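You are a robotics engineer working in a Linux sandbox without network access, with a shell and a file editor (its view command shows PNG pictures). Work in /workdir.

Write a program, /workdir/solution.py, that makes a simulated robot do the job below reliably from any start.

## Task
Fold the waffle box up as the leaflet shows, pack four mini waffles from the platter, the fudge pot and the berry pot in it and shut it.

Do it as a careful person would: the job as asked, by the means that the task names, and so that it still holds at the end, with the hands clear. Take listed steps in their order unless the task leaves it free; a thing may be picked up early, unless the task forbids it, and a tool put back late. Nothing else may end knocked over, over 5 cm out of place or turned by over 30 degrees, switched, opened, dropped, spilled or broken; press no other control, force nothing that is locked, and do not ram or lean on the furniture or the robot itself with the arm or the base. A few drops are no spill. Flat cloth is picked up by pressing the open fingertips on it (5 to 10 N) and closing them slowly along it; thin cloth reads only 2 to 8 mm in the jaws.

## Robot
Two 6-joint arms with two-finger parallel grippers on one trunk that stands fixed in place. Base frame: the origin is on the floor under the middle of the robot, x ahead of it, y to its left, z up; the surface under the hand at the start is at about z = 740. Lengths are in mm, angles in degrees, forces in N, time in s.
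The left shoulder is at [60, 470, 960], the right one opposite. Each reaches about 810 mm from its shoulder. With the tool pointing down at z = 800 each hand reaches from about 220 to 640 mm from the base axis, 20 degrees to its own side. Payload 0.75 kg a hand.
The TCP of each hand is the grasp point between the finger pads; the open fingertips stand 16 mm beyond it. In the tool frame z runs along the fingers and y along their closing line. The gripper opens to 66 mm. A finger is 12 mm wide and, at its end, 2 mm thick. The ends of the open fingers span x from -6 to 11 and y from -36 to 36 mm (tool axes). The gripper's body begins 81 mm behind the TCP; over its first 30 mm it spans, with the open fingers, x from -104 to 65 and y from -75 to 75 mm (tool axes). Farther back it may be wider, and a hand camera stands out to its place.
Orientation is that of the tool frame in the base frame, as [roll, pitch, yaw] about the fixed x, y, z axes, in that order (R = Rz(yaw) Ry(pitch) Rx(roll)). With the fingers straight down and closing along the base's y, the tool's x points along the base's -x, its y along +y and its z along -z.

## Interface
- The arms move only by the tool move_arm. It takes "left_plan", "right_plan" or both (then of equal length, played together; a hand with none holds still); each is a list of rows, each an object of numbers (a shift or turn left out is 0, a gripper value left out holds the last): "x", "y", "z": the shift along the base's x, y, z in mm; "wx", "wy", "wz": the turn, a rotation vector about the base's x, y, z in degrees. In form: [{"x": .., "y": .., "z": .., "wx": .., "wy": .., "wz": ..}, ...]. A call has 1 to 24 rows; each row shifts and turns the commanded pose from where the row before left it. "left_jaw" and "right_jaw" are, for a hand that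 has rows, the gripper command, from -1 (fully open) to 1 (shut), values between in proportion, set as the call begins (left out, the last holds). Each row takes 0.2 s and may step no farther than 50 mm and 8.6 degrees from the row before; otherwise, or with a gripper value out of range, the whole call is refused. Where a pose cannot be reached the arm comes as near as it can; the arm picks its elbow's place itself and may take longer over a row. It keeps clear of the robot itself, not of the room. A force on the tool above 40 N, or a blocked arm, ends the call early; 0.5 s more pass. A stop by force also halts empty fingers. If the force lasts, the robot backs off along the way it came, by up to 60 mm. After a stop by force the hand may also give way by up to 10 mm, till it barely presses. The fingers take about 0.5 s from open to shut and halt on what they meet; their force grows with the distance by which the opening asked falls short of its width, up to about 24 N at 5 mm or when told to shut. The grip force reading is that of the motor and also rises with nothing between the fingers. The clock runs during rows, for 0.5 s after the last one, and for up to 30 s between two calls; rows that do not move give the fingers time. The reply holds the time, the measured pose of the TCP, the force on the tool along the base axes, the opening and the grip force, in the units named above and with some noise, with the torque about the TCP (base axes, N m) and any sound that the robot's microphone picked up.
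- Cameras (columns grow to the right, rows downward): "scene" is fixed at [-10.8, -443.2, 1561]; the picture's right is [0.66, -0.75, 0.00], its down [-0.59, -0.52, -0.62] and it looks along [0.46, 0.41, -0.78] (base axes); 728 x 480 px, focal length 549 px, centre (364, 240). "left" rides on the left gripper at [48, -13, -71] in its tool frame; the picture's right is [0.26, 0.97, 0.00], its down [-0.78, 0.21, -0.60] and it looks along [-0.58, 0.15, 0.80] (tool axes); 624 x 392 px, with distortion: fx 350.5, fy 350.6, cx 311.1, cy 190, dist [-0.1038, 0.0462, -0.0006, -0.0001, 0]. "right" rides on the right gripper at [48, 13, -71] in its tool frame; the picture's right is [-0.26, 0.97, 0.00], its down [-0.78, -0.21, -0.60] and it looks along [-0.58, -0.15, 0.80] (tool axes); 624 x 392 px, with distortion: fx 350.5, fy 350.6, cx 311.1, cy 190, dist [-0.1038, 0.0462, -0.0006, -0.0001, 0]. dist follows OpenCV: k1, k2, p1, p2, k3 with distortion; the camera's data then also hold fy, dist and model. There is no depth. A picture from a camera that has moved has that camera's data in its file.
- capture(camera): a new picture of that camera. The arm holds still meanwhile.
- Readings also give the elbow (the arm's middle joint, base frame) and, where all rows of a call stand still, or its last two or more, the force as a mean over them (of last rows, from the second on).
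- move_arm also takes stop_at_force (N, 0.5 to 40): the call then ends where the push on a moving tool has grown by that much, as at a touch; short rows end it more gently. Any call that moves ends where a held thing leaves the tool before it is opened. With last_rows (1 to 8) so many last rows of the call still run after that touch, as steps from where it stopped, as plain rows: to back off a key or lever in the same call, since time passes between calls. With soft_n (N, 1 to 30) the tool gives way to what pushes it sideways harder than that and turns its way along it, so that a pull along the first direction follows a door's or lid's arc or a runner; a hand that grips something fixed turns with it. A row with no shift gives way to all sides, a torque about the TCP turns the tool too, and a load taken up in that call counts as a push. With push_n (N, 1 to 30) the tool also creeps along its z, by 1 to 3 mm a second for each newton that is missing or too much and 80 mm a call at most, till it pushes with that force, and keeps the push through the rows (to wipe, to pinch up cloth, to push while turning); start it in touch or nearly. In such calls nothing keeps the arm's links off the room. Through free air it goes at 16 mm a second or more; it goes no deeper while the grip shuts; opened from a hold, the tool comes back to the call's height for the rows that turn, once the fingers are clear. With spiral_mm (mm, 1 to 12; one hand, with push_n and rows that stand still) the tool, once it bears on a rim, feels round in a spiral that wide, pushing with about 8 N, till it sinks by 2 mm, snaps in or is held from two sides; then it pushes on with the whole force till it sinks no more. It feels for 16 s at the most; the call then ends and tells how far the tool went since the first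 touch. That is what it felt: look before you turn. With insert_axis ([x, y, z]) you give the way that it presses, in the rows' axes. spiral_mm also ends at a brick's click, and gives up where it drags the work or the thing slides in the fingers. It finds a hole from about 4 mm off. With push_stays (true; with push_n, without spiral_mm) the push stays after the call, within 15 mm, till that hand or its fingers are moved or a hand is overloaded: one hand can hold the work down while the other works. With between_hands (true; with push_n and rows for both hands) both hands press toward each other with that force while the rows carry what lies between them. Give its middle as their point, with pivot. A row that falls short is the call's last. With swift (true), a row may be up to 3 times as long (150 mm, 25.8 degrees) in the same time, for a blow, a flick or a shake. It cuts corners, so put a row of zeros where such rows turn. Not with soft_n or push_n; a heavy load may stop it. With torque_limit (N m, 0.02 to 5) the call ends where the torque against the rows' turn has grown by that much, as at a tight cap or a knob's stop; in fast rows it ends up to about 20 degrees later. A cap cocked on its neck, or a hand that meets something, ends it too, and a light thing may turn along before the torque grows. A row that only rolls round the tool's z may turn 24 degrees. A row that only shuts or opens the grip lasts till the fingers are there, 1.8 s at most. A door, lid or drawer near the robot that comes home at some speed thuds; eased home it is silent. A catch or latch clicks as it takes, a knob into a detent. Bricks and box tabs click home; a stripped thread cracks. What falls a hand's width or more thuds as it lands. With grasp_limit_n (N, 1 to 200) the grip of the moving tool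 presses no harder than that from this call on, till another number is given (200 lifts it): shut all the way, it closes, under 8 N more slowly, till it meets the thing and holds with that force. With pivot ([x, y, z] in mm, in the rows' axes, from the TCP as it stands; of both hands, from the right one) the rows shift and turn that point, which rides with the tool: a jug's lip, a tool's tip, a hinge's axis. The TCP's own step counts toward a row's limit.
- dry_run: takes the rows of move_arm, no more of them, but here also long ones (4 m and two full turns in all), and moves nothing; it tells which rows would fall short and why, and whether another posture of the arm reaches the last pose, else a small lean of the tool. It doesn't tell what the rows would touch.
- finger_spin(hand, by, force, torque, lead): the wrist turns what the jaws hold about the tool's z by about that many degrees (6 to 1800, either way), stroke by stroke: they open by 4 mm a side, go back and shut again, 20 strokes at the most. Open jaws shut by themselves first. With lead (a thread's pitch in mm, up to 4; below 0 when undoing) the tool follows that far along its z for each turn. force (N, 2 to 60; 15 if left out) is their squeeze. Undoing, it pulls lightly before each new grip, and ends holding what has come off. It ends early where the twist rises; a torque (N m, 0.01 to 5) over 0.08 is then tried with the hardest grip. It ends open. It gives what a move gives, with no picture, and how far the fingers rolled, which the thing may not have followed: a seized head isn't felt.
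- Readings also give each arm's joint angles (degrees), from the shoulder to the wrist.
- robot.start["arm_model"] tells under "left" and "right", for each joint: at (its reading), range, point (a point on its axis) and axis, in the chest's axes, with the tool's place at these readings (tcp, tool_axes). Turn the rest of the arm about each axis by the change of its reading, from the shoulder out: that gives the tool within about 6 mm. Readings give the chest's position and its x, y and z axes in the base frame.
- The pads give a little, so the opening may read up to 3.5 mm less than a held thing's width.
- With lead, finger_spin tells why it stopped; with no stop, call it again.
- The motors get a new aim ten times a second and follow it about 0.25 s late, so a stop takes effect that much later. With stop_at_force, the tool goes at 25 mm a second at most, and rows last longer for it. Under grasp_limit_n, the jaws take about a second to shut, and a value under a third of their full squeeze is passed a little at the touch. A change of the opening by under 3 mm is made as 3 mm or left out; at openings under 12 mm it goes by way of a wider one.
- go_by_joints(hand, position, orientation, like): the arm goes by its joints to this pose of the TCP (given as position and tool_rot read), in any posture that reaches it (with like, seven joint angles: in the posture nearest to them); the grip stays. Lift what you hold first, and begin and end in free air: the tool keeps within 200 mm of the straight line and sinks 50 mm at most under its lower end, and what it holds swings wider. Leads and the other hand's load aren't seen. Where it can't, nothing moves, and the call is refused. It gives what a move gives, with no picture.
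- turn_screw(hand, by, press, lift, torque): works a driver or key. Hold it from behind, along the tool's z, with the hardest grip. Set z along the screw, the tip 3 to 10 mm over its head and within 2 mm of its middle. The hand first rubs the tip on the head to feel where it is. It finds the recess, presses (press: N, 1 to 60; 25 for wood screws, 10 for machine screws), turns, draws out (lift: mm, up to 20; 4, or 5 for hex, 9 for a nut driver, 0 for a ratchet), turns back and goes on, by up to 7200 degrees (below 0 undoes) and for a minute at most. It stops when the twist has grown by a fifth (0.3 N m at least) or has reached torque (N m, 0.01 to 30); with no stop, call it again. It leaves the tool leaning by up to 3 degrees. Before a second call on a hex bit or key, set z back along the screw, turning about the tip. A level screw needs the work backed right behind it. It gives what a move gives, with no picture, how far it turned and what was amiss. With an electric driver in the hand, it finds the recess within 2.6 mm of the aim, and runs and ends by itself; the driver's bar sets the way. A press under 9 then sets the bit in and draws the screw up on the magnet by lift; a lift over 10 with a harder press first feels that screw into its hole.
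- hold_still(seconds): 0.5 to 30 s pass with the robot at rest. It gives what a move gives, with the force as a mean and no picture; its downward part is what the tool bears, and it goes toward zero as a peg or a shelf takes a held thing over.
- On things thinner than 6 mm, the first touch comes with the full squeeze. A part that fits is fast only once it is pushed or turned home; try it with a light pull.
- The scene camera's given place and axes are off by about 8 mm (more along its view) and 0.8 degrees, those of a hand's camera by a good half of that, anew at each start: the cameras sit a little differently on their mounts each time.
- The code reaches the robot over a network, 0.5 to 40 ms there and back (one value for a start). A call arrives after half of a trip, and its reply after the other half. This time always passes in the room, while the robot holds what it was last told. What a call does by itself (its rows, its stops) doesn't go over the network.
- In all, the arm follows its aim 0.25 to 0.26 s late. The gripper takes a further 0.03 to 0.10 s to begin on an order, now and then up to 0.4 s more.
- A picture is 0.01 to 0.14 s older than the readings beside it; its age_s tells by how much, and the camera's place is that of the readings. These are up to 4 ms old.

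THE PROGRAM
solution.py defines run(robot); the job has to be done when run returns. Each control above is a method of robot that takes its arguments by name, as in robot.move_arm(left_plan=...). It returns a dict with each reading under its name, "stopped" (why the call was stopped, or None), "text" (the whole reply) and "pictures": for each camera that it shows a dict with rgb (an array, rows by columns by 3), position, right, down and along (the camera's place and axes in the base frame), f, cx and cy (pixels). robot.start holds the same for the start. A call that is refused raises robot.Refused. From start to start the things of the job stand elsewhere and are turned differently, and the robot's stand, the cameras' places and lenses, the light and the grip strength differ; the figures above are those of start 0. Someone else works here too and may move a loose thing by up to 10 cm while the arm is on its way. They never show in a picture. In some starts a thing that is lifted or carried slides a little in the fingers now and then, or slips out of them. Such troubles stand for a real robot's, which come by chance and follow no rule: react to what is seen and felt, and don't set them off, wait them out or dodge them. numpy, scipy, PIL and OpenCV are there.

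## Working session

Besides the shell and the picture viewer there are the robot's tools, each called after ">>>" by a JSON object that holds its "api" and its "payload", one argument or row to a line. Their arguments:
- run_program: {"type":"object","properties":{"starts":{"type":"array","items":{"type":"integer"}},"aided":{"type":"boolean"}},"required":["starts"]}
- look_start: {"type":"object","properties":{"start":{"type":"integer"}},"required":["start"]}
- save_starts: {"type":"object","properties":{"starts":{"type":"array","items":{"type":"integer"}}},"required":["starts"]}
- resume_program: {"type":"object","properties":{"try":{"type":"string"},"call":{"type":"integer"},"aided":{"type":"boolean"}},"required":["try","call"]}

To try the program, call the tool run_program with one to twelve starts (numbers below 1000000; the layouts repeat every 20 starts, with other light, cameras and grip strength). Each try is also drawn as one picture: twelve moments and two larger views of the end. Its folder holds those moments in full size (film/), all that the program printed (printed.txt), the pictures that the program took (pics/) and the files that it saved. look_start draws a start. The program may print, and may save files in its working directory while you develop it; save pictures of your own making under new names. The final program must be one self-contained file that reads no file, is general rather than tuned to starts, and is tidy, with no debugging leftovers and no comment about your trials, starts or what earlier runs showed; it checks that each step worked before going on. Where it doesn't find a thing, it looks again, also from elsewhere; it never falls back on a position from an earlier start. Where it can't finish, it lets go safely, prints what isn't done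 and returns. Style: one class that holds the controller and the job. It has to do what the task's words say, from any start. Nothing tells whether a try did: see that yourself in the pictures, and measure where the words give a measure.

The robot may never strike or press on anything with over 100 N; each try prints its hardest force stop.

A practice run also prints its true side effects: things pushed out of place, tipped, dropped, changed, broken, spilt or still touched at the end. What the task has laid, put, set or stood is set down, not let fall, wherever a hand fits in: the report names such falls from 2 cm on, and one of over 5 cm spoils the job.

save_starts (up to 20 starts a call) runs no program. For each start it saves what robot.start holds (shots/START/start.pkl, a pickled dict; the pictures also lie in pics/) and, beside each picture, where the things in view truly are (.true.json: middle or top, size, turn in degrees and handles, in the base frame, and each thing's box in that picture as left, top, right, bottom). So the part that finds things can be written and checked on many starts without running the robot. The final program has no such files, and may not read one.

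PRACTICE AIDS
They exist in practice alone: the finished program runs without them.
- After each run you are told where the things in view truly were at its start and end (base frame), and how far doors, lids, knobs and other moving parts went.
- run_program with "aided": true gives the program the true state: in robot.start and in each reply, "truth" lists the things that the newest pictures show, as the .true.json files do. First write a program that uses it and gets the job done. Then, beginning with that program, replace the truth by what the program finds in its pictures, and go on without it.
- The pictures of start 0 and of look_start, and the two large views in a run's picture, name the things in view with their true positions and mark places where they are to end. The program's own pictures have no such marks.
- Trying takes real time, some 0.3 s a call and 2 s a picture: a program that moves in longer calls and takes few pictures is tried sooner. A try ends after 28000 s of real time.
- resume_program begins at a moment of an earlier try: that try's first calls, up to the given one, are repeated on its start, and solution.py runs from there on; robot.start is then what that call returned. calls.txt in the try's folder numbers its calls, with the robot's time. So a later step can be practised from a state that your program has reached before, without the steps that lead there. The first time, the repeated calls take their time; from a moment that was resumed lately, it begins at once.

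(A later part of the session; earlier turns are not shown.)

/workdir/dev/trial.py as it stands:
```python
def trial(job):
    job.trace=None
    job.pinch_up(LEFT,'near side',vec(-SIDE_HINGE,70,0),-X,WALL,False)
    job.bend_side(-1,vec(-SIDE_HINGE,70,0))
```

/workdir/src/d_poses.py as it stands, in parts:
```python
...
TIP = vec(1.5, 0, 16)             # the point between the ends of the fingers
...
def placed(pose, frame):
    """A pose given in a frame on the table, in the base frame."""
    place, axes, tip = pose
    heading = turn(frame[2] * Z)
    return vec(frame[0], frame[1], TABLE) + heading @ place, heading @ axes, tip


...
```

```bash
cd /workdir && cat src/f_fold.py
```

```text
    # -------------------------------------------------------------------- moving the box

    def drag_blank(self, goal, slack=1):
        """Slide the open blank over the table under the fingertips of both hands."""
        grips = {LEFT: (vec(-30, 190, 0), -45, 10), RIGHT: (vec(-30, -110, 0), 50, 25)}

        def poses(frame, height):
            return {hand: [placed((place + height * Z, leaning(azimuth - frame[2], tilt),
                                   vec(7, 0, 16)), frame)]
                    for hand, (place, azimuth, tilt) in grips.items()}

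        for _ in range(4):
            if self.is_at(goal, 10 * slack, 3 * slack):
                return
            for hand, (place, azimuth, tilt) in grips.items():
                self.swing(hand, (place + 80 * Z, leaning(azimuth - self.box[2], tilt), TIP), gap=SHUT)
            self.look()
            start, end = self.box, self.box + 1.1 * (goal - self.box)
            self.follow(poses(start, 12))
            self.follow(poses(start, 4), speed=4)
            self.follow(poses(start, 4), pushes=dict.fromkeys(HANDS, -10 * Z), rows=3)
            pulls = {hand: 4.5 * unit(poses(end, 4)[hand][0][0] - poses(start, 4)[hand][0][0]) - 10 * Z
                     for hand in HANDS}
            self.follow(poses(start, 4), pushes=pulls, rows=2)
            way = [poses(frame, 4) for frame in steps(start, end, 4)]
            self.follow({hand: [step[hand][0] for step in way] for hand in HANDS}, speed=10)
            self.follow(poses(end, 4), pushes=dict.fromkeys(HANDS, 0 * Z), rows=2)
            self.follow(poses(end, 80), gaps=dict.fromkeys(HANDS, OPEN))
            self.state[BOX] = goal
            self.park(RIGHT)
            self.look(LEFT)
        raise RuntimeError("the blank does not come to its place")

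    def carry(self, hand, pose, start, goal):
        """Slide the box over the table by a wall that the hand holds."""
        self.follow({hand: [placed(pose, frame) for frame in steps(start, goal, 5)]},
                    speed=12, spin=3, pushes={hand: 0 * Z})
        self.state[BOX] += goal - start

    def clamp(self, hand, thickness=2):
        """Shut the jaws on card and make sure that it is between them."""
        self.move(hand, gap=SHUT, grip=FULL_GRIP, rows=5)
        self.check_hold(hand, thickness)

    def check_hold(self, hand, thickness=2):
        if not 0.5 * thickness < self.gap(hand) < thickness + 3:
            raise RuntimeError(f"the {hand} hand does not hold the card")

    def hold_floor(self):
        """Press the box's floor onto the table with the left hand's open fingers."""
        def pose(height):
            return vec(0, 58, height), leaning(-90, 37, 180), vec(-6, 0, 16)

        if self.floor_held:
            return
        if self.folds["front wall"] < 10:
            self.drag_blank(FOR_FRONT, 2)
        self.approach(LEFT, pose(68), OPEN)
        self.move(LEFT, pose(11))
        self.move(LEFT, pose(3), speed=4)
        self.move(LEFT, push=-20 * Z, rows=4)
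        self.floor_held = True

    def lift_off(self, hand, height=70):
        self.move(hand, push=0 * Z, rows=2)
        self.shift(hand, height * Z)

    def hold_tray(self):
        """Take the finished front wall in the right hand."""
        self.approach(RIGHT, tray_pose(95), 40, self.lid_scans())
        self.tray_frame = self.box
        self.move(RIGHT, tray_pose(25))
        self.settle(RIGHT)
        self.clamp(RIGHT, 8.4)

    def bring_tray(self, goal, slack=1):
        """Slide the tray to a place by its front wall and press it onto the table there."""
        if self.tray_frame is None:
            self.hold_tray()
        for _ in range(2):
            if not self.is_at(goal, 8 * slack, 4 * slack):
                self.move(RIGHT, push=0 * Z, rows=2)
                start, self.tray_frame = self.tray_frame, self.tray_frame + goal - self.box
                self.carry(RIGHT, tray_pose(25.5), start, self.tray_frame)
                self.look(LEFT, scans=self.lid_scans())
        self.move(RIGHT, tray_pose(25), frame=self.tray_frame, push=-11 * Z, rows=4)

    def lid_scans(self):
        return {"back wall": (0, 70)} if self.folds["back wall"] > 0 else {}

    def leave_tray_at(self, goal):
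        if self.tray_frame is not None or not self.is_at(goal, 25, 10):
            self.bring_tray(goal)
            self.move(RIGHT, push=0 * Z, rows=2)
            self.move(RIGHT, gap=32, rows=3)
            self.move(RIGHT, tray_pose(100), frame=self.tray_frame)
            self.tray_frame = None

    # --------------------------------------------------------------------------- folding

    def crease(self, hand, panel, hinge, out, length, angle):
        """Pinch a flat panel, which is too thin to be taken hold of, till it stands at `angle`."""
        for count in range(6):
            if self.folds[panel] < angle:
                self.pinch_up(hand, panel, hinge, out, length, count == 0 and self.folds[panel] < 6)
        if self.folds[panel] < angle - 4:
            raise RuntimeError(f"the {panel} does not lift off the table")

    def pinch_up(self, hand, panel, hinge, out, length, flat):
        """Press one fingertip down inside a hinge and lift the panel's edge with the other."""
        level, tilt = -2.6, 25 if flat else 37
        inside = 8.5 if flat or length > WALL else 6
        landing = min(inside, 60 - length)

        def pose(height, angle, gap, inside=inside):
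            return pinch_pose(hinge, out, inside, height, angle, gap)

        self.move(hand, pose(9, level, OPEN, landing), gap=OPEN)
        self.settle(hand)
        self.move(hand, pose(4.5, level, OPEN, landing), pose(3, level, OPEN), speed=3)
        self.move(hand, push=-18 * Z, rows=4)
        span = inside + length * cos(self.folds[panel])
        self.move(hand, pose(3, level, span), gap=span - 8, grip=10 if flat else 14, rows=5)
        span = self.gap(hand)
        self.move(hand, *[pose(3, angle, span) for angle in steps(level, tilt, 8)], spin=2.5,
                  push=(-16 if flat else -12) * Z)
        if not flat:
            self.wait(8)
        span = min(OPEN, self.gap(hand) + 5)
        self.move(hand, pose(3, tilt - 4, span), pose(3, tilt - 8, span), pose(4, tilt - 8, span),
                  gap=span, grip=FULL_GRIP, push=0 * Z, spin=4)
        self.move(hand, *[pose(7, angle, OPEN) for angle in np.linspace(tilt - 8, 0, 4)],
                  pose(45, 0, OPEN), gap=OPEN, spin=5)
        self.folds[panel] += 10
        self.look(hand, scans={panel: (0, 60)})

    def take_side(self, hinge, out, angle, bite):
        """Close the upright jaws on the last `bite` mm of a leaning side, which sets it upright.

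        The edge sticks to the outer pad, so the hand has to rise with it. Returns how far
        from the hinge the fingertips end."""
        def pose(span, gap):
            slope, radius = atan(bite, span), WALL - np.hypot(bite, span)
            return pinch_pose(hinge, out, 2 * sin(slope) - radius * cos(slope),
                              3 + radius * sin(slope), 0, gap)

        span = bite * cos(angle) / sin(angle)
        wide = min(OPEN, span + 30)
        astride = pose(span, wide if span > 20 else span + 3)
        self.move(LEFT, backed(astride, 45), gap=wide)
        self.move(LEFT, backed(astride, 5))
        self.settle(LEFT)
        self.move(LEFT, astride, speed=3)
        self.move(LEFT, pose(span, span + 3), gap=max(13, span + 5), rows=3)
        self.move(LEFT, gap=SHUT, grip=10, rows=5)
        self.move(LEFT, *[pose(span, span + 3) for span in steps(span, 0, 6)], rows=2)
        for radius in WALL - bite + vec(1, 4, 7):
            self.move(LEFT, wall_pose(hinge, out, 90, radius), gap=SHUT, grip=FULL_GRIP, rows=3)
            if self.gap(LEFT) < 3.5:
                break
        self.check_hold(LEFT)
        return radius

    def bend_side(self, sx, hinge):
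        """Bend a side so far in that it springs back to upright.

        A low side needs a deep bite, and then the gripper's body limits the bend."""
        panel, out = f"{SIDES[sx]} side", sx * X
        angle = self.folds[panel]
        bite, limit = (min(WALL * sin(angle), 27), 135) if angle < 65 else (19, 145)
        radius = self.take_side(hinge, out, angle, bite)

        def pose(fold):
            return wall_pose(hinge, out, fold, radius)

        self.carry(LEFT, pose(90), self.box, FOR_FRONT if sx > 0 else FOR_SIDES)
        self.move(LEFT, *map(pose, steps(90, limit, 7)), push=-5 * Z, spin=4)
        self.check_hold(LEFT)
        self.wait(30 if limit > 140 else 12)
        self.move(LEFT, *map(pose, steps(limit, 88, 7)), push=0 * Z, spin=5)
        self.move(LEFT, gap=30, rows=3)
        self.move(LEFT, backed(pose(88), 65), gap=44)
        self.folds[panel] = 0.595 * limit
        if limit > 140:
            self.folds.update({f"{SIDES[sx]} {end} ear": -7 for end in ENDS.values()})
        self.look(LEFT, scans={panel: (20, 100)})

    def fold_side(self, sx):
        panel, hinge = f"{SIDES[sx]} side", vec(sx * SIDE_HINGE, 70, 0)
        if self.folds[panel] < 45:
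            self.drag_blank(FOR_SIDES, 1 if sx < 0 else 3)
        self.approach(LEFT, pinch_pose(hinge, sx * X, 6, 75, 0, OPEN), OPEN, {panel: (0, 95)})
        self.crease(LEFT, panel, hinge, sx * X, WALL, 27)
        for _ in range(3):
            if 23 <= self.folds[panel] < 84:
                self.bend_side(sx, hinge)
        if self.folds[panel] < 80:
            raise RuntimeError(f"the {panel} does not stand")

    def fold_ear(self, sx, sy):
        """Take an ear from above and turn it so far in that it springs back to square."""
        panel, hand = f"{SIDES[sx]} {ENDS[sy]} ear", LEFT if sy > 0 else RIGHT

        def pose(angle, height=33):
            return ear_pose(sx, sy, angle, height)

        if hand == RIGHT:
            self.hold_floor()
        else:
            self.bring_tray(FOR_FRONT, 3)
        self.approach(hand, pose(max(-6, self.folds[panel]), 100), 44, {panel: (-30, 100)})
        start = self.folds[panel]
        self.move(hand, pose(start, 70), pose(start))
        self.settle(hand)
        self.clamp(hand)
        self.move(hand, *map(pose, steps(start, 147, 12)))
        self.check_hold(hand)
        self.wait(30)
        self.move(hand, *map(pose, steps(147, 88, 4)), spin=7)
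        self.move(hand, gap=22, rows=3)
        self.move(hand, pose(88, 100))
        self.move(hand, gap=44)
        self.folds[panel] = 87
        self.look(hand, scans={panel: (-30, 100)})
        if self.folds[panel] < 76:
            raise RuntimeError(f"the {panel} springs back too far")

    def raise_front(self):
        """Crease the top of the front wall, then lift the wall by the card beyond that crease."""
        hinge = -147.6 * Y

        def lifting(wall, top, tilt):
            return profile_pose(on_front_flap(wall, top, 32), 90 + tilt, -33)

        self.hold_floor()
        self.approach(RIGHT, pinch_pose(hinge, -Y, 6, 75, 0, OPEN), OPEN, {"wall top": (0, 60)})
        self.crease(RIGHT, "wall top", hinge, -Y, WALL_TOP + INNER_WALL, 20)
        self.move(RIGHT, *[profile_pose(vec(0, y, z), 90 + tilt, -33)
                           for y, z, tilt in ((-200, 60, 15), (-213, 45, 35), (-210, 14, 45))])
        self.move(RIGHT, profile_pose(vec(0, -185, 9), 135, -33), speed=8)
        for wall, top, tilt in ((0, 42, 45), (20, 44, 45), (45, 44, 45), (70, 44, 42),
                                (89, 44, 35), (90, 65, 30), (90, 85, 22), (90, 100, 15)):
            self.move(RIGHT, lifting(wall, top, tilt), speed=6,
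                      push=(1.5 if wall < 80 else 3.5) * heading(90 - wall - top))
        self.wait(15)
        self.move(RIGHT, *[lifting(wall, top, 30) for wall, top in ((85, 85), (75, 70), (60, 60), (45, 55))],
                  push=0 * Z, speed=8)
        self.move(RIGHT, profile_pose(vec(0, -75, 116), 115, 33), profile_pose(vec(0, -145, 116), 115, 33))
        self.folds.update({"front wall": 52, "wall top": 56, "inner wall": 5})
        self.look(RIGHT, scans=FRONT_SCANS)
        if self.folds["front wall"] < 35:
            raise RuntimeError("the front wall does not stay up")

    def roll_inner_wall(self):
        """Roll the inner wall over the ears, squeeze it home and click its tabs into the floor."""
        def inner(place, tilt, gap):
            return profile_pose(place, 90 + tilt, gap / 2)

        def outer(y, z, gap):
            return profile_pose(vec(0, y, z), 90, -gap / 2)

        self.hold_floor()
        self.swing(RIGHT, inner(vec(0, -145, 116), 25, OPEN), gap=OPEN)
        self.move(RIGHT, inner(vec(0, -140, 82), 25, OPEN))
        for wall, top in ((60, 55), (88, 65), (90, 92)):
            self.move(RIGHT, inner(on_front_flap(wall, top, 45), 25, OPEN), speed=6,
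                      push=(1.5 if wall < 80 else 3) * heading(90 - wall - top))
        gap = 51
        self.move(RIGHT, inner(vec(0, -51, 52), 10, gap), gap=gap, rows=4, spin=4)
        for dip in (12, 24, 36, 46, 55, 63, 69):
            place = vec(0, -89.9, 52.4) + (40 + dip / 30) * heading(-dip) + HALF_CARD * heading(90 - dip)
            self.move(RIGHT, inner(place, max(0, 10 - dip / 3), place[1] + 98.5), gap=gap,
                      push=-5 * Z, rows=3, spin=4)
            self.settle(RIGHT, 2, 1)
            gap = place[1] + 98.5
        self.move(RIGHT, outer(-98.5, 10, gap), gap=gap, rows=3)
        self.settle(RIGHT, 1.5, 2)
        self.move(RIGHT, outer(-98.2, 10, 10), gap=SHUT, grip=FULL_GRIP, push=0 * Z, rows=3)
        self.move(RIGHT, rows=20)
        for grip in (12, 8, 5, 3, 2):
            self.move(RIGHT, gap=SHUT, grip=grip, rows=8)
        self.move(RIGHT, outer(-98.2, 8, 10), push=-8 * Z, rows=5)
        self.move(RIGHT, gap=33, rows=10)
        self.move(RIGHT, outer(-108, 20, 33), outer(-108, 80, 33), push=0 * Z, grip=FULL_GRIP)

        def on_top(height):
            return vec(0, -92, height), leaning(90, 0), vec(3.5, 0, 16)

        self.move(RIGHT, on_top(75), on_top(62), gap=OPEN)
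        self.settle(RIGHT)
        self.move(RIGHT, on_top(57), speed=3)
        self.move(RIGHT, on_top(55), push=-15 * Z, rows=5)
        self.lift_off(RIGHT, 45)
        if "click" not in self.sounds:
            raise RuntimeError("the tabs did not click")
        self.folds.update({"front wall": 90, "wall top": 86, "inner wall": 94})
        for which in SIDES.values():
            self.folds.update({f"{which} side": 90, f"{which} front ear": 90})
        self.lift_off(LEFT, 90)
        self.floor_held = False

    def raise_back_wall(self):
        """Tip the tray so that the flap comes off the table, and raise wall and lid by it."""
        self.swing(LEFT, profile_pose(vec(0, 380, 200), 60), gap=OPEN)
        self.bring_tray(FOR_BACK)
        self.swing(LEFT, backed(flap_pose(11.5, 0, 14, 20), 80), gap=OPEN)
        self.move(RIGHT, push=0 * Z, rows=2)
        self.move(RIGHT, tray_pose(25, 15), frame=self.tray_frame, spin=2.5)
        self.move(LEFT, flap_pose(11.5, 0, 14, 20))
        self.settle(LEFT)
        self.clamp(LEFT)
        tilts = (10, 5, 0)
        self.follow({LEFT: [placed(flap_pose(rise, 0, tilt), self.box) for rise, tilt in zip((20, 28, 36), tilts)],
                     RIGHT: [placed(tray_pose(25, tilt), self.tray_frame) for tilt in tilts]}, spin=3)
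        self.move(RIGHT, push=-10 * Z, rows=4)
        self.move(LEFT, *[flap_pose(rise, 0) for rise in steps(36, 97, 8)], spin=5)
        self.check_hold(LEFT)
        self.wait(30)
        self.move(LEFT, *[flap_pose(rise, 0) for rise in steps(97, 40, 6)], spin=5)
        self.move(LEFT, gap=OPEN, rows=3)
        self.move(LEFT, backed(flap_pose(38, 0), 80))
        self.folds["back wall"] = 35
        self.look(LEFT, scans={"back wall": (0, 70), "lid": (-15, 15)})
        if self.lid_rise() < 22:
            raise RuntimeError("the back wall does not stay up")

    def lid_rise(self):
        """The slope of the line from the back hinge to the wings' middle."""
        wall = self.folds["back wall"]
        end = WALL * heading(wall) + 147 * heading(wall + self.folds["lid"])
        return atan(end[2], end[1])

    def fold_wing(self, sx):
        """Take a wing in the air and roll it so far in that it springs back to square."""
        panel = f"{SIDES[sx]} wing"
        self.bring_tray(FOR_FLAP if sx > 0 else FOR_BACK)
        self.approach(LEFT, backed(wing_pose(sx, self.lid_rise(), 0), 85), OPEN,
                      {"back wall": (10, 70), panel: (-20, 100)})
        rise, start = self.lid_rise(), self.folds[panel]
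        held = min(rise, 33) if sx > 0 else rise
        self.move(LEFT, backed(wing_pose(sx, rise, start), 70), wing_pose(sx, rise, start))
        self.settle(LEFT)
        self.clamp(LEFT)
        for low, high in ((start, 90), (90, 130), (130, 156)):
            self.move(LEFT, *[wing_pose(sx, held, fold) for fold in steps(low, high, 6)])
        self.check_hold(LEFT)
        self.wait(30)
        self.move(LEFT, *[wing_pose(sx, held, fold) for fold in steps(156, 92, 6)])
        self.move(LEFT, wing_pose(sx, rise, 92), gap=25, rows=3)
        self.move(LEFT, backed(wing_pose(sx, rise, 92), 80))
        self.folds[panel] = 89
        self.swing(LEFT, profile_pose(vec(0, 380, 260), 50), gap=OPEN)
        self.look(LEFT, scans={"back wall": (10, 70), panel: (0, 100), "flap": (-30, 30)})
        if self.folds[panel] < 83:
            raise RuntimeError(f"the {panel} springs back too far")

    def fold_flap(self):
        self.bring_tray(FOR_FLAP)
        rise, start = self.lid_rise(), self.folds["flap"]
        self.swing(LEFT, backed(flap_pose(rise, start), 70), gap=OPEN)
        self.move(LEFT, flap_pose(rise, start))
        self.settle(LEFT)
        self.clamp(LEFT)
        self.move(LEFT, *[flap_pose(45, fold) for fold in np.linspace(0, 105, 11)], spin=5)
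        self.check_hold(LEFT)
        self.wait(15)
        self.move(LEFT, *[flap_pose(45, fold) for fold in steps(105, 62, 5)])
        self.move(LEFT, flap_pose(42, 62), gap=25, rows=3)
        self.move(LEFT, backed(flap_pose(42, 62), 80))
        self.folds["flap"] = 61
        self.look(LEFT, scans={"back wall": (10, 70), "flap": (0, 90)})
        self.park(LEFT)
        if self.folds["flap"] < 45:
            raise RuntimeError("the flap springs back too far")
```

```bash
cd /workdir && cat src/g_pack.py src/h_run.py src/z_main.py dev/hooks.py dev/build.py
```

```text
    # --------------------------------------------------------------------------- packing

    def in_box_frame(self, points):
        return (points[..., :2] - self.box[:2]) @ turn(self.box[2] * Z)[:2, :2]

    def from_walls(self, points):
        """How far points lie outside the tray's walls; inside them it is below zero."""
        return np.abs(self.in_box_frame(points)).max(-1) - SIDE_HINGE

    def look_in_box(self):
        """The goods in the box, the slots that are still free, and the goods that fill none."""
        camera = self.approach(RIGHT, (vec(-10, -95, 200), leaning(85, 0), TIP), OPEN,
                               self.lid_scans())
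        things = find_things(camera, True, lambda grid: self.from_walls(grid) < -10)
        free, strays = [], things
        for kind, slot in SLOTS:
            rest = [thing for thing in strays if thing.kind is not kind
                    or apart(self.in_box_frame(thing.frame), slot) > 11]
            if len(rest) == len(strays):
                free.append((kind, slot))
            strays = rest
        return things, free, strays

    def seek(self, kind):
        """Look from one place after another till a thing of this kind shows outside the box."""
        for x, y, z, azimuth, tilt in SURVEYS:
            self.swing(RIGHT, (vec(x, y, z), leaning(azimuth, tilt), TIP), BASE, OPEN)
            things = find_things(aimed(self.picture(RIGHT), self.state), False,
                                 lambda grid: self.from_walls(grid) > 20)
            if any(thing.kind is kind for thing in things):
                return things
        raise RuntimeError(f"no {kind.name} is to be seen")

    def best_grasp(self, choice, things):
        """The thing, and the azimuth to take it from, that leave the fingers the most room."""
        def room(thing, azimuth):
            frame = vec(*thing.frame[:2], azimuth)
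            if not self.reaches(RIGHT, *[holding_pose(thing.kind, z) for z in (0, 80)], frame=frame):
                return -np.inf
            fingers = frame + np.outer((-38, 38), vec(-sin(azimuth), cos(azimuth), 0))
            rooms = [apart(finger, other.frame) - 0.55 * other.kind.width
                     for finger in fingers for other in things if other is not thing]
            rooms += [*np.abs(self.from_walls(fingers)) - 15, 14]
            return min(rooms) - 0.03 * abs(azimuth - 10) - 0.004 * frame[0]

        return max(((thing, azimuth) for thing in choice for azimuth in (
            wrap(thing.frame[2], 90) + vec(-90, 0, 90) if thing.kind is WAFFLE else range(-50, 101, 15))),
            key=lambda grasp: room(*grasp))

    def holds(self, kind):
        return kind.width - 13 < self.gap(RIGHT) < kind.width + 6

    def pick_up(self, thing, azimuth):
        """Look at a thing from close by and lift it; False if it has gone or is not held."""
        kind, frame, inside = thing.kind, vec(*thing.frame[:2], azimuth), thing.height == IN_BOX
        self.swing(RIGHT, holding_pose(kind, 130, 35), frame, OPEN)
        self.move(RIGHT, holding_pose(kind, 63, 0 if inside else 35), frame=frame)
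        camera, look = aimed(self.picture(RIGHT), self.state), kind.inside if inside else kind.outside
        images = likeness(look, camera)
        if not inside and not stands_on_platter(thing, camera):
            thing.height = ON_TABLE
        seen = fit_thing(look, frame, thing.height, camera, images)
        if seen:
            frame[:2] = seen.frame[:2]
            frame[2] += wrap(seen.frame[2] - azimuth, 90) if kind is WAFFLE else 0
            self.move(RIGHT, holding_pose(kind, thing.height + 25), frame=frame)
            self.settle(RIGHT)
            self.move(RIGHT, holding_pose(kind, thing.height), frame=frame, speed=10)
            self.settle(RIGHT)
            self.move(RIGHT, gap=SHUT, grip=4, rows=7)
            self.laden = self.holds(kind)
            if not self.laden:
                self.move(RIGHT, gap=OPEN, rows=4)
        self.move(RIGHT, holding_pose(kind, 68), frame=frame, speed=15)
        self.laden = self.holds(kind)
        return self.laden

    def put_down(self, kind, slot):
        """Carry a thing over its slot, see how it sits in the jaws, and set it down there."""
        frame, sunk = vec(*placed((slot, None, TIP), self.box)[0][:2], self.box[2]), 0
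        self.move(RIGHT, holding_pose(kind, 68), frame=frame, speed=20)
        self.settle(RIGHT)
        camera = aimed(self.picture(RIGHT), self.state)
        images = likeness(kind.inside, camera)
        fits = [fit_thing(kind.inside, frame, 68 - drop, camera, images) for drop in (0, 4, 8)]
        if self.holds(kind) and any(fits):
            seen = max(filter(None, fits), key=lambda fit: fit.score)
            frame[:2] -= (seen.frame - frame)[:2].clip(-15, 15)
            sunk = 68 - seen.height
        for height, speed in ((30, 15), (3, 10)):
            if self.holds(kind):
                self.move(RIGHT, holding_pose(kind, IN_BOX + sunk + height), frame=frame, speed=speed)
                self.settle(RIGHT)
        if self.holds(kind):
            self.move(RIGHT, holding_pose(kind, IN_BOX + sunk), frame=frame, speed=2)
        self.move(RIGHT, gap=kind.width + 8, rows=4)
        self.laden = False
        self.move(RIGHT, holding_pose(kind, 90), frame=frame, speed=15)

    def pack(self):
        self.leave_tray_at(FOR_PACKING)
        for _ in range(2 * len(SLOTS) + 2):
            things, free, strays = self.look_in_box()
            if not free:
                return
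            choice = [thing for thing in strays if any(kind is thing.kind for kind, _ in free)]
            if not choice:
                things = self.seek(free[0][0])
                choice = [thing for thing in things if thing.kind is free[0][0]]
            thing, azimuth = self.best_grasp(choice, things)
            if self.pick_up(thing, azimuth):
                self.put_down(*next(slot for slot in free if slot[0] is thing.kind))
        raise RuntimeError("the goods are not all in their places")

    # -------------------------------------------------------------------------- shutting

    def tip_lid_over(self):
        """Raise the back wall against a finger at the front; then the left hand's jaws, astride
        the wall's top, bend the lid forward till its wings are inside the sides."""
        self.approach(RIGHT, profile_pose(vec(0, -150, 130), 125), OPEN, self.lid_scans())
        self.move(RIGHT, profile_pose(vec(0, -122, 25), 140), gap=SHUT, grip=FULL_GRIP)
        self.move(RIGHT, profile_pose(vec(0, -100.5, 25), 140), speed=5)
        self.settle(RIGHT)
        rise = self.lid_rise()
        self.swing(LEFT, profile_pose(vec(0, 380, 230), 50, -33), gap=OPEN)
        self.move(LEFT, profile_pose(vec(0, 350, 105), 15, -33),
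                  profile_pose(on_back(min(rise - 5, 45), 200), 15, -33))
        self.move(LEFT, *[profile_pose(on_back(rise, distance), slope, -33) for rise, distance, slope
                          in ((47, 175, 20), (55, 160, 22), (75, 130, 28), (90, 105, 28))], speed=15)
        self.move(LEFT, profile_pose(vec(0, 114, 38), 28, 33), speed=6)
        self.move(LEFT, profile_pose(vec(0, 98.2, 35), 28, 33), speed=5)
        self.move(LEFT, profile_pose(vec(0, 98.2, 35), 50, 33), spin=2.7)
        self.settle(LEFT)
        self.move(RIGHT, profile_pose(vec(0, -140, 30), 140), profile_pose(vec(0, -170, 130), 125))
        self.move(RIGHT, gap=OPEN, rows=3)
        self.folds.update({"back wall": 89, "lid": 64})
        self.look(RIGHT, scans={"lid": (20, 85), "flap": (30, 100)})
        if self.folds["lid"] < 54:
            raise RuntimeError("the wings do not go inside the sides")

    def tuck_flap_in(self):
        """Bend the flap under with one finger while the other lowers the lid, then press it."""
        def pose(ajar, fold):
            return profile_pose(on_flap(ajar, fold), 135 - ajar, -20)

        ajar = max(24, 89 - self.folds["lid"])
        self.move(RIGHT, backed(pose(ajar + 1, 70), 25), gap=40)
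        self.settle(RIGHT)
        self.move(RIGHT, pose(ajar, 75), *map(pose, (22, 20, 14, 9), (92, 108, 108, 108)), speed=4)
        self.move(RIGHT, *[profile_pose(vec(0, -53, z), slope, 20)
                           for z, slope in ((81, 115), (76, 100), (70, 90))], spin=4)
        self.move(RIGHT, profile_pose(vec(0, -53, 54), 90, 20), speed=3)
        self.move(RIGHT, push=-5 * Z, rows=3)
        self.wait(30)
        self.lift_off(RIGHT, 60)

    def shut(self):
        self.leave_tray_at(FOR_PACKING)
        self.tip_lid_over()
        self.tuck_flap_in()
        self.move(LEFT, profile_pose(vec(0, 115, 45), 50, 33), speed=4)
        self.move(LEFT, profile_pose(vec(0, 190, 130), 50, 33))
        self.move(RIGHT, profile_pose(vec(0, -190, 130), 115), gap=OPEN)
        self.folds.update({"back wall": 88, "lid": 92, "flap": 88})
        self.look(*HANDS, scans={"back wall": (40, 92), "lid": (40, 96)})
        if self.folds["back wall"] + self.folds["lid"] < 175:
            raise RuntimeError("the lid does not stay down")

    # --------------------------------------------------------------------------- the job

    def set_load_down(self):
        while self.laden and self.lag(RIGHT)[2] > -3 and self.aim(RIGHT)[0][2] > TABLE + 12:
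            self.shift(RIGHT, -3 * Z)

    def let_go(self):
        """Free the hands, the one that holds the box last, and take them out of the way."""
        moves = [lambda hand: self.move(hand, push=0 * Z, rows=2),
                 lambda hand: self.move(hand, gap=min(OPEN, max(25, self.gap(hand) + 14)), rows=4),
                 lambda hand: self.shift(hand, -70 * self.aim(hand)[1][:, 2], speed=10),
                 lambda hand: self.shift(hand, max(0, TABLE + 200 - self.aim(hand)[0][2]) * Z),
                 self.park]
        with suppress(RuntimeError):
            self.set_load_down()
        for hand in (RIGHT, LEFT) if self.tray_frame is None else (LEFT, RIGHT):
            for move in moves:
                with suppress(RuntimeError):
                    move(hand)
        self.floor_held, self.tray_frame, self.laden = False, None, False

    def plan(self):
        """The leaflet's steps: what each is called, what does it, and the folds that it moves."""
        lid = {"back wall": (0, 92), "lid": (-15, 96)}
        plan = [("find the blank", self.calibrate, None)]
        for sx, which in SIDES.items():
            plan.append((f"fold the {which} side up", partial(self.fold_side, sx),
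                         {f"{which} side": (0, 100)}))
        for sx in (1, -1):
            plan.append((f"fold the {SIDES[sx]} front ear in", partial(self.fold_ear, sx, -1),
                         {f"{SIDES[sx]} front ear": (-30, 100)}))
        plan += [("raise the front wall", self.raise_front, FRONT_SCANS),
                 ("roll the inner wall over", self.roll_inner_wall,
                  {**FRONT_SCANS, "inner wall": (-10, 130)})]
        for sx, which in SIDES.items():
            plan.append((f"fold the {which} back ear in", partial(self.fold_ear, sx, 1),
                         {f"{which} back ear": (-30, 100)}))
        plan.append(("raise the back wall", self.raise_back_wall, lid))
        for sx, which in SIDES.items():
            plan.append((f"fold the {which} wing in", partial(self.fold_wing, sx),
                         {**lid, f"{which} wing": (-20, 100)}))
        return plan + [("fold the flap in", self.fold_flap, {**lid, "flap": (-30, 90)}),
                       ("pack the waffles and the pots", self.pack, lid),
                       ("shut the box", self.shut, lid)]

    def attempt(self, name, step, scans):
        for count in range(TRIES):
            try:
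                if count and scans:
                    self.look(scans=scans)
                step()
                return True
            except RuntimeError as trouble:
                print(f"While trying to {name}: {trouble}.")
                self.let_go()
        return False

    def begin(self):
        for hand in HANDS:
            self.take_over(hand, self.joints_at(hand, PARKED[hand], BASE))

    def run(self):
        self.begin()
        plan = self.plan()
        while plan and self.attempt(*plan[0]):
            plan.pop(0)
        if plan:
            print("Not done: " + "; ".join(name for name, _, _ in plan) + ".")
        else:
            for hand in HANDS:
                self.park(hand)
            print("The box is folded, packed and shut.")


def run(robot):
    WaffleBoxJob(robot).run()


# ======================================================================= development hooks
import pickle, os, traceback, zlib
np.set_printoptions(precision=1, suppress=True, linewidth=200)
TRUE_NAME = {'near side':'left side','far side':'right side','near front ear':'left front ear','far front ear':'right front ear','near back ear':'left back ear','far back ear':'right back ear','near wing':'left lid wing','far wing':'right lid wing','flap':'lid flap'}
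SHORT = {'near side':'N','far side':'F','near front ear':'Nfe','far front ear':'Ffe','near back ear':'Nbe','far back ear':'Fbe','near wing':'Nw','far wing':'Fw','flap':'flap','front wall':'fw','wall top':'top','inner wall':'in','back wall':'bw','lid':'lid'}
class Spy:
    def __init__(c, robot): c._r=robot; c.n=0; c.Refused=robot.Refused; c.start=robot.start; c.truth={}; c.raw=None; c.t=0; c.things=[]
    def __getattr__(c, k):
        f=getattr(c._r,k)
        def g(**kw):
            c.n+=1
            try: r=f(**kw)
            except c.Refused as e: log('REFUSED',k,str(e)[:150]); raise
            c.t=r.get('t',c.t)
            if k=='capture':
                c.raw=r['pictures'][kw['camera']]; c.things=r.get('truth') or []
                for t in c.things: c.truth[t['name'].replace('waffle box ','')]=t
            if r.get('stopped'): log(f'  #{c.n} STOP',r['stopped'][:80])
            if 'out of reach' in r.get('text',''): log(f'  #{c.n} SHORT',[l[:300] for l in r['text'].splitlines() if 'out of reach' in l])
            if r.get('heard'): log(f'  #{c.n} HEARD',r['heard'])
            return r
        return g
def log(*a,to=('log.txt','trace.txt')):
    for n in to:
        with open(n,'a') as f: print(*a,file=f)
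class Dev(WaffleBoxJob):
    gauge=np.zeros(2)
    def picture(self, name):
        p=super().picture(name); r=self.robot
        rec={k:v for k,v in vars(p).items() if k!='tone'}; rec.update(n=r.n,palette=self.palettes[name],gap=None if name==SCENE else self.gap(name),truth=r.things)
        self.shots.append(rec)
        with open('shots.pkl','ab') as f: pickle.dump(dict(rec,state=self.state,by=traceback.extract_stack()[-2].name),f)
        return p
    def versus(self):
        T=self.robot.truth; b=T.get('waffle box'); out=''
        if b: out+='d(%.1f %.1f %.1f|%d)'%(*(self.box-[*b['centre'][:2],b['yaw']]),b['tilt'])
        for n,s in SHORT.items():
            t=T.get(TRUE_NAME.get(n,n),{}).get('now'); e=self.state[FOLD[n]]
            if t is not None and (abs(t-self.told.get(n,0))>2.5 or abs(t-e)>4): out+=f' {s}={t:.0f}/{e:.0f}'; self.told[n]=t
        return out
    def fit_box(self,*a):
        r=super().fit_box(*a); self.fits.append('%d:%d'%r[1:]); return r
    def look(self,*hands,scans=None):
        self.robot.truth={}; self.shots=[]; self.fits=[]; before=(self.state.copy(),dict(self.folds))
        try: return super().look(*hands,scans=scans)
        finally:
            log(f'  #{self.robot.n} t{self.robot.t:.0f} look {"".join(h[0] for h in hands)} (%.0f %.0f %.0f)'%tuple(self.box),self.versus(),*self.fits)
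            self.mark(f'n{self.robot.n}')
            with open('looks.pkl','ab') as f: pickle.dump(dict(n=self.robot.n,shots=self.shots,before=before,scans=scans,state=self.state,truth=self.robot.truth),f)
    def peek(self,tag='',cam=SCENE):
        self.robot.truth={}; self.robot.capture(camera=cam); T=self.robot.truth; b=T.get('waffle box')
        log(f'  #{self.robot.n} peek',tag,b and (b['centre'][:2],b['yaw'],b['tilt']),' '.join(f"{s}={T[TRUE_NAME.get(n,n)]['now']:.0f}" for n,s in SHORT.items() if abs(T.get(TRUE_NAME.get(n,n),{}).get('now',0))>2))
    def calibrate(self):
        self.shots=[]
        try: super().calibrate()
        finally:
            log('  cal',self.versus(),self.error(LEFT),self.error(RIGHT),self.state[ERRORS[SCENE]])
            pickle.dump(self.shots,open(f'cal{self.robot.n}.pkl','wb'))
    def rep(self,hand,tag=''):
        a=linkage(hand,self.true_joints(hand),self.error(hand)); B=turn(-self.box[2]*Z); g=self.gap(hand)
        tips=[B@(a.tcp+a.tool@(TIP+k*g/2*Y)-vec(*self.box[:2],TABLE)) for k in (1,-1)]
        I=lambda v,f='%.1f':','.join(f%x for x in v)
        log(f'    #{self.robot.n}',tag,hand[0],*map(I,tips[:1+(g>9)]),'g',g,'%.0f'%self.reply[hand+'_finger_force'],'F',I(B@self.reply[hand+'_contact_force'],'%.0f'),'lag',I(B@self.lag(hand),'%.0f'),to=['trace.txt'])
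    def play(self,paths,*a,**k):
        try: return super().play(paths,*a,**k)
        finally:
            f=[f for f in traceback.extract_stack() if f.name not in('play','follow','move','swing','shift','clamp','settle')][-1]
            for h in paths: self.rep(h,f'{f.name}:{f.lineno}')
            if getattr(self,'trace',None): self.peek(cam=SCENE if self.trace is True else self.trace)
    def check_hold(self,hand,thickness=2):
        log(f'  #{self.robot.n} hold {hand[0]} gap',self.gap(hand),'lag',turn(-self.box[2]*Z)@self.lag(hand)); super().check_hold(hand,thickness)
    def logged(self,step):
        def f():
            try: step()
            except RuntimeError as e: log('ERR',*[f'{f.name}:{f.lineno}' for f in traceback.extract_tb(e.__traceback__)[1:]],str(e)[:90]); raise
        return f
    def goods_truth(self):
        return ' '.join(t['name'][0]+'(%.0f %.0f %.0f|%.0f %d)'%(*self.in_box_frame(vec(*t['centre'][:2])+self.gauge),t['centre'][2]-740,wrap(t['yaw']-self.box[2],90),t['tilt']) for t in self.robot.things if 'mini' in t['name'] or 'pot' in t['name'])
    def say(self,things): return ' '.join(t.kind.name[0]+'(%.0f %.0f|%.0f)'%(*self.in_box_frame(t.frame),wrap(t.frame[2]-self.box[2],90)) for t in things)
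    def look_in_box(self):
        r=super().look_in_box(); b=self.robot.truth.get('waffle box')
        if b: self.gauge=self.box[:2]-b['centre'][:2]
        log('    in box',self.say(r[0]),'free',len(r[1]),'strays',len(r[2])); log('      true',self.goods_truth()); return r
    def seek(self,kind):
        r=super().seek(kind); log(f'    #{self.robot.n} seek',self.say(r)); log('      true',self.goods_truth(),to=['trace.txt']); return r
    def pick_up(self,thing,az):
        r=super().pick_up(thing,az); log(f'    #{self.robot.n} pick',self.say([thing]),'az %.0f'%az,'h',thing.height,r,self.gap(RIGHT)); return r
    def put_down(self,kind,slot):
        super().put_down(kind,slot); log(f'    #{self.robot.n} put',slot[:2],'held at',self.goods_truth(),to=['trace.txt'])
    def mark(self,i):
        pickle.dump(({k:v for k,v in vars(self).items() if k not in('robot','shots','reply')},{k:v for k,v in self.reply.items() if k!='pictures'},self.robot.n),open(f'mark{i}.pkl','wb'))
def run(robot):
    job=Dev(Spy(robot)); job.told={}; job.shots=[]; first=0
    if RESUME:
        first=RESUME[1]; d,job.reply,job.robot.n=pickle.load(open(f'/workdir/runs/{RESUME[0]}/mark{first}.pkl','rb')); vars(job).update(d)
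    else: job.begin()
    plan=job.plan(); job.trace=None
    if isinstance(first,str):
        job.folds.update({n:job.state[FOLD[n]] for n in CARD.names})
        try: first=trial(job)
        except Exception as e: log(*[f'{f.name}:{f.lineno}' for f in traceback.extract_tb(e.__traceback__)],repr(e)[:90]); print('FAILED',repr(e)[:90]); first=None
        if first is None: job.mark(f'n{job.robot.n}'); job.peek('end'); return
    for i in range(first,min(len(plan),LAST+1)):
        job.mark(i); log(f'== {i} #{job.robot.n} t{job.robot.t:.0f}',plan[i][0])
        try:
            if not job.attempt(plan[i][0],job.logged(plan[i][1]),plan[i][2]): print('GAVE UP',i,plan[i][0]); log('GAVE UP'); break
        except Exception as e:
            log(*[f'{f.name}:{f.lineno}' for f in traceback.extract_tb(e.__traceback__)],repr(e)[:90]); print('FAILED',i,plan[i][0],repr(e)[:90]); break
    else: job.mark(i+1); log(f'== {i+1} #{job.robot.n} end'); print('done')
    job.peek('end')
"""build.py final | dev [LAST] [RUN STAGE]"""
import sys,glob
a=sys.argv[1:]
src=''.join(open(f).read() for f in sorted(glob.glob('/workdir/src/[a-h]_*.py')))
if a[0]=='final': src+=open('/workdir/src/z_main.py').read()
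else:
    res=(a[2],int(a[3]) if a[3].isdigit() else a[3]) if len(a)>2 else None
    src+=f'RESUME={res!r}; LAST={int(a[1]) if len(a)>1 else 99}\n'+open('/workdir/dev/hooks.py').read()
    if res and isinstance(res[1],str): src+=open('/workdir/dev/trial.py').read()
    if res:
        import pickle; print('resume call',pickle.load(open(f'/workdir/runs/{res[0]}/mark{res[1]}.pkl','rb'))[2])
compile(src,'solution.py','exec'); open('/workdir/solution.py','w').write(src); print(src.count('\n'),'lines')
```

```bash
cd /workdir && python3 - <<'E'
import re
p='src/g_pack.py'; s=open(p).read()
s=s.replace("placed((slot, None, TIP), self.box)[0][:2]","placed((slot, np.eye(3), TIP), self.box)[0][:2]")
open(p,'w').write(s)
E
for s in 2 12 13 21; do python3 dev/build.py dev 99 094_start$s 13; done; cat runs/094_start2/log.txt | cut -c1-170
```

```text
resume call 530
1702 lines
resume call 509
1702 lines
resume call 447
1702 lines
resume call 554
1702 lines
== 0 #2 t4 find the blank
  cal d(-3.7 -1.9 -0.5|0) [-0.   0.8 -1.  -0.1 -0.2  0.2  0.2  0.1  0.4  0.5  5.8  1.8  0.3  3.2 -0.4  0.1 -0.2] [ 1.3 -0.3 -0.1  0.2  0.3 -1.  -0.1  0.1  1.9  2.2  3.  -
== 1 #33 t64 fold the near side up
  #36 t70 look  (437 102 -8) d(-3.7 -1.9 -0.5|0) 245:4
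  #46 t83 look l (388 74 -3) d(-3.7 -2.2 -0.6|0) 262:5
  #49 t86 look l (388 74 -3) d(-3.8 -2.1 -0.7|0) 240:4
  #62 t102 look l (387 74 -3) d(-3.2 -1.7 -0.6|0) N=2/10 210:4
  #76 t126 look l (390 74 -3) d(-3.2 -1.3 -0.5|0) N=10/11 223:5
  #87 t148 look l (396 72 -3) d(-3.7 -2.1 -0.7|0) N=21/22 235:5
  #101 t172 look l (404 68 -2) d(-3.9 -1.5 -0.2|0) N=35/35 266:3
  #112 hold l gap 2.6 lag [-4.4 -0.6 -1.2]
  #114 hold l gap 1.9 lag [-2.9 -0.5 -0.7]
  #120 t214 look l (388 73 0) d(-3.3 -1.6 0.2|0) N=80/80 287:6
  #127 hold l gap 1.9 lag [ 0.3 -0.3  1.3]
  #129 hold l gap 2.2 lag [ 1.9 -0.7 -1.1]
  #135 t265 look l (386 72 0) d(-3.7 -1.9 0.1|0) N=86/86 Nfe=-8/-8 Nbe=-8/-7 298:16
== 2 #135 t265 fold the far side up
  #138 t268 look l (387 72 0) d(-3.3 -2.1 0.1|0) 257:26
  #147 t281 look l (384 73 0) d(-3.1 -1.6 -0.6|0) F=3/3 255:24
  #161 t306 look l (381 74 1) d(-2.8 -2.0 0.1|0) 258:23
  #174 t329 look l (378 74 2) d(-2.4 -1.6 -0.5|0) F=8/8 244:23
  #188 t354 look l (373 76 2) d(-2.9 -1.6 0.2|0) F=15/15 230:19
  #202 t378 look l (370 78 3) d(-2.8 -2.4 -0.1|0) F=29/30 192:20
  #213 hold l gap 2.2 lag [-1.1  1.5 -1.4]
  #215 hold l gap 1.9 lag [-2.7  0.1 -0.6]
  #221 t420 look l (361 50 -8) d(-3.6 -1.7 -0.2|0) F=80/79 176:10
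  #229 hold l gap 1.9 lag [-0.4 -0.2  2.6]
  #231 hold l gap 2.2 lag [-2.8 -3.   1.3]
  #237 t472 look l (361 51 -8) d(-3.5 -2.0 -0.8|0) F=86/84 Ffe=-6/-5 Fbe=-7/-7 181:8
  #248 hold l gap 1.9 lag [-0.7  0.9  0.6]
  #250 hold l gap 2.2 lag [-0.9 -0.6  0.2]
  #256 t528 look l (359 51 -8) d(-3.1 -2.0 -0.1|0) 182:7
== 3 #256 t528 fold the far front ear in
  #260 t535 look l (359 51 -8) d(-3.1 -1.9 -0.1|0) 179:7
  #266 t542 look r (359 51 -8) d(-2.7 -2.0 0.1|0) 195:6
  #272 hold r gap 1.9 lag [-0.1 -2.3 -1.7]
  #274 hold r gap 1.9 lag [-0.3 -0.  -1.6]
  #281 t594 look r (359 51 -8) d(-4.3 -1.6 0.1|0) Ffe=88/94 176:6
== 4 #281 t594 fold the near front ear in
  #284 t598 look r (359 51 -8) d(-3.9 -1.7 0.1|0) 234:7
  #288 hold r gap 1.9 lag [ 0.  -1.5 -0.9]
  #290 hold r gap 1.9 lag [-0.7 -0.7 -0.8]
  #297 t649 look r (359 51 -8) d(-3.7 -1.5 0.2|0) Nfe=87/88 178:7
== 5 #297 t649 raise the front wall
  #301 t655 look r (359 51 -8) d(-4.0 -2.1 0.1|0) 194:7
  #314 t672 look r (359 51 -8) d(-2.9 -1.9 0.1|0) Ffe=88/94 top=3/4 192:4
  #328 t697 look r (359 51 -8) d(-3.8 -2.0 0.2|0) Ffe=88/94 top=14/14 194:4
  #342 t722 look r (359 51 -8) d(-3.6 -1.7 0.2|0) Ffe=88/94 top=23/22 193:6
  #357 t757 look r (360 53 -8) d(-3.2 0.1 0.1|0) fw=51/50 top=55/55 230:7
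== 6 #357 t757 roll the inner wall over
  #372 STOP stopped in row 1 (right hand): the held thing left the tool; the commanded pose 
  #384 HEARD click, click
== 7 #397 t816 fold the near back ear in
  #400 t820 look r (361 53 -8) d(-2.6 -1.2 0.5|0) N=89/90 F=89/89 fw=89/90 top=88/86 in=91/94 160:4
  #406 hold r gap 8.5 lag [-0.8  0.5 -0.5]
  #410 t829 look l (361 52 -8) d(-2.4 -1.3 -0.6|0) 192:4
  #416 hold l gap 1.9 lag [ 0.6 -0.6 -0.7]
  #418 hold l gap 1.9 lag [ 0.3 -0.9 -0.4]
  #425 t881 look l (360 51 -8) d(-3.3 -1.7 0.2|0) Nbe=88/88 191:3
== 8 #425 t881 fold the far back ear in
  #429 t887 look l (360 52 -8) d(-3.2 -1.4 0.3|0) 147:7
  #435 hold l gap 1.9 lag [-0.8  1.5  0.2]
  #437 hold l gap 1.9 lag [-0.6 -0.8 -0.3]
  #444 t939 look l (361 51 -8) d(-3.2 -1.5 -0.1|0) Fbe=89/89 148:2
== 9 #444 t939 raise the back wall
  #449 t945 look l (384 51 -14) d(-3.1 -1.4 -0.3|0) 332:6
  #459 hold l gap 1.9 lag [-1.8 -0.1 -0.6]
  #462 hold l gap 1.9 lag [-0.8 -1.2  0. ]
  #468 t1002 look l (384 49 -15) d(-3.4 -1.6 -0.6|0) 301:13
== 10 #468 t1002 fold the near wing in
  #472 t1005 look l (383 50 -15) d(-3.6 -1.4 -0.5|0) 311:13
  #478 hold l gap 1.9 lag [ 1.2 -0.9  0.9]
  #481 hold l gap 2.2 lag [-0.5 -1.2 -0. ]
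  #488 t1061 look l (384 49 -15) d(-3.9 -2.4 0.1|0) flap=-5/-4 329:10
== 11 #488 t1061 fold the far wing in
  #492 t1065 look l (356 56 5) d(-1.7 -2.2 0.1|0) 185:12
  #497 t1073 look l (356 56 5) d(-1.6 -1.6 -0.6|0) 144:2
  #503 hold l gap 1.9 lag [ 0.3 -0.9  1.1]
  #506 hold l gap 1.9 lag [-2.7 -1.4  0.5]
  #513 t1129 look l (358 56 5) d(-2.5 -1.9 0.2|0) flap=1/0 255:5
== 12 #513 t1129 fold the flap in
  #521 hold l gap 1.9 lag [-0.1  0.6  1.3]
  #523 hold l gap 1.9 lag [-0.7  0.8 -1.7]
  #529 t1168 look l (358 57 5) d(-1.9 -1.5 0.3|0) Nw=90/89 flap=61/62 172:2
== 13 #530 t1170 pack the waffles and the pots
  #534 t1174 look l (368 -30 3) d(-2.7 0.5 -0.6|1) 211:6
  #541 t1182 look r (368 -30 3) d(-3.1 -1.0 -0.6|0) 293:11
    in box  free 6 strays 0
      true m(82 -224 18|-7 0) m(-11 -300 18|-8 0) m(75 -308 18|-2 0) m(-3 -216 18|-3 0) f(167 -232 24|4 0) b(160 -316 24|-16 0)
    #543 seek w(78 -223|-7) w(73 -308|-3) w(-14 -301|-8) w(-5 -215|-3) p(163 -234|-3) p(155 -316|-3)
    #555 pick w(-5 -215|-3) az 0 h 8.0 True 45.9
run:1698 attempt:1568 f:1666 pack:1461 put_down:1681 put_down:1429 placed:590 ValueError('matmul: Input operand 1 does not have enough dimensions (has 0, gufunc core wi
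  #556 peek end ([371.0, -29.0], 4.0, 0) N=90 F=90 flap=61 fw=89 top=88 in=91
```

```bash
cd /workdir && python3 dev/build.py dev 99 094_start2 13
```

```text
resume call 530
1702 lines
```

>>> {"api": "resume_program", "payload": {
  "try": "094_start2",
  "call": 530,
  "aided": true
}}

```text
start 2: the program ran to its end; ended at 1550 s after 319 calls; force stops 0; side effects: wx waffle broken; wx waffle broken; picture: runs/095_start2/film.png
truly, at the start (base frame, mm): waffle box middle [441.0, 104.0, 741.0], turned -8.0 degrees; mini waffle middle [466.0, -248.0, 758.0], turned -94.0 degrees; waffle box inside top [441.0, 106.0, 743.0], turned -8.0 degrees; mini waffle middle [378.0, -329.0, 758.0], turned -95.0 degrees; mini waffle middle [464.0, -332.0, 758.0], turned -89.0 degrees; mini waffle middle [381.0, -245.0, 758.0], turned -90.0 degrees; fudge pot middle [552.0, -251.0, 764.0], turned -83.0 degrees; berry pot middle [550.0, -335.0, 764.0], turned -103.0 degrees; platter middle [464.0, -290.0, 744.0], turned -92.0 degrees; waffle box left front ear middle [307.0, 0.0, 741.0], turned to -0.0 degrees (shut 90.0, open 0.0); waffle box left side middle [325.0, 121.0, 741.0], turned to 0.0 degrees (shut 90.0, open 0.0); waffle box front wall middle [423.0, -17.0, 741.0], turned to -0.0 degrees (shut 90.0, open 0.0); waffle box wall top middle [419.0, -45.0, 741.0], turned to -0.0 degrees (shut 90.0, open 0.0); waffle box inner wall middle [415.0, -74.0, 741.0], turned to 0.0 degrees (shut 90.0, open 0.0); waffle box left back ear middle [342.0, 241.0, 741.0], turned to 0.0 degrees (shut 90.0, open 0.0); waffle box right front ear middle [539.0, -34.0, 741.0], turned to -0.0 degrees (shut 90.0, open 0.0)
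truly, at the end (base frame, mm): waffle box middle [388.0, 71.0, 741.0], turned -85.0 degrees; mini waffle middle [422.0, 21.0, 750.0], turned -180.0 degrees; waffle box inside top [390.0, 71.0, 743.0], turned -85.0 degrees; mini waffle middle [360.0, 11.0, 750.0], turned -85.0 degrees; mini waffle middle [439.0, 11.0, 767.0], turned -175.0 degrees; mini waffle middle [423.0, 131.0, 753.0], turned -175.0 degrees; fudge pot middle [552.0, -251.0, 764.0], turned -83.0 degrees; berry pot middle [550.0, -335.0, 764.0], turned -103.0 degrees; platter middle [464.0, -290.0, 744.0], turned -92.0 degrees; waffle box left side middle [380.0, 162.0, 767.0], turned to 90.2 degrees (shut 90.0, open 0.0); waffle box left back ear middle [476.0, 142.0, 767.0], turned to 87.2 degrees (shut 90.0, open 0.0); waffle box left lid wing middle [587.0, 176.0, 838.0], turned to 90.1 degrees (shut 90.0, open 0.0); waffle box wall top middle [295.0, 62.0, 793.0], turned to 88.2 degrees (shut 90.0, open 0.0); waffle box front wall middle [291.0, 62.0, 767.0], turned to 89.4 degrees (shut 90.0, open 0.0); waffle box back wall middle [505.0, 81.0, 756.0], turned to 34.2 degrees (shut 90.0, open 0.0); waffle box right side middle [396.0, -21.0, 767.0], turned to 89.1 degrees (shut 90.0, open 0.0)
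truly, parts that move: waffle box left front ear turns from 90 (shut) to 0 (open) degrees: -0 at the start, -19.3 to 146.6 on the way, 89.6 at the end; waffle box left side turns from 90 (shut) to 0 (open) degrees: 0 at the start, 0 to 144.5 on the way, 90.2 at the end; waffle box front wall turns from 90 (shut) to 0 (open) degrees: -0 at the start, -0.2 to 90.6 on the way, 89.4 at the end; waffle box wall top turns from 90 (shut) to 0 (open) degrees: -0 at the start, -0 to 97.8 on the way, 88.2 at the end; waffle box inner wall turns from 90 (shut) to 0 (open) degrees: 0 at the start, -1.5 to 108.5 on the way, 90.9 at the end; waffle box left back ear turns from 90 (shut) to 0 (open) degrees: 0 at the start, -19.6 to 146.4 on the way, 87.2 at the end; waffle box right front ear turns from 90 (shut) to 0 (open) degrees: -0 at the start, -19.2 to 147.9 on the way, 89.6 at the end; waffle box left lid wing turns from 90 (shut) to 0 (open) degrees: 0 at the start, -0.7 to 150.9 on the way, 90.1 at the end
While trying to pack the waffles and the pots: the box is not seen as it should be.
While trying to pack the waffles and the pots: the box is not seen as it should be.
While trying to pack the waffles and the pots: the box is not seen as it should be.
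While trying to pack the waffles and the pots: the box is not seen as it should be.
GAVE UP 13 pack the waffles and the pots
```

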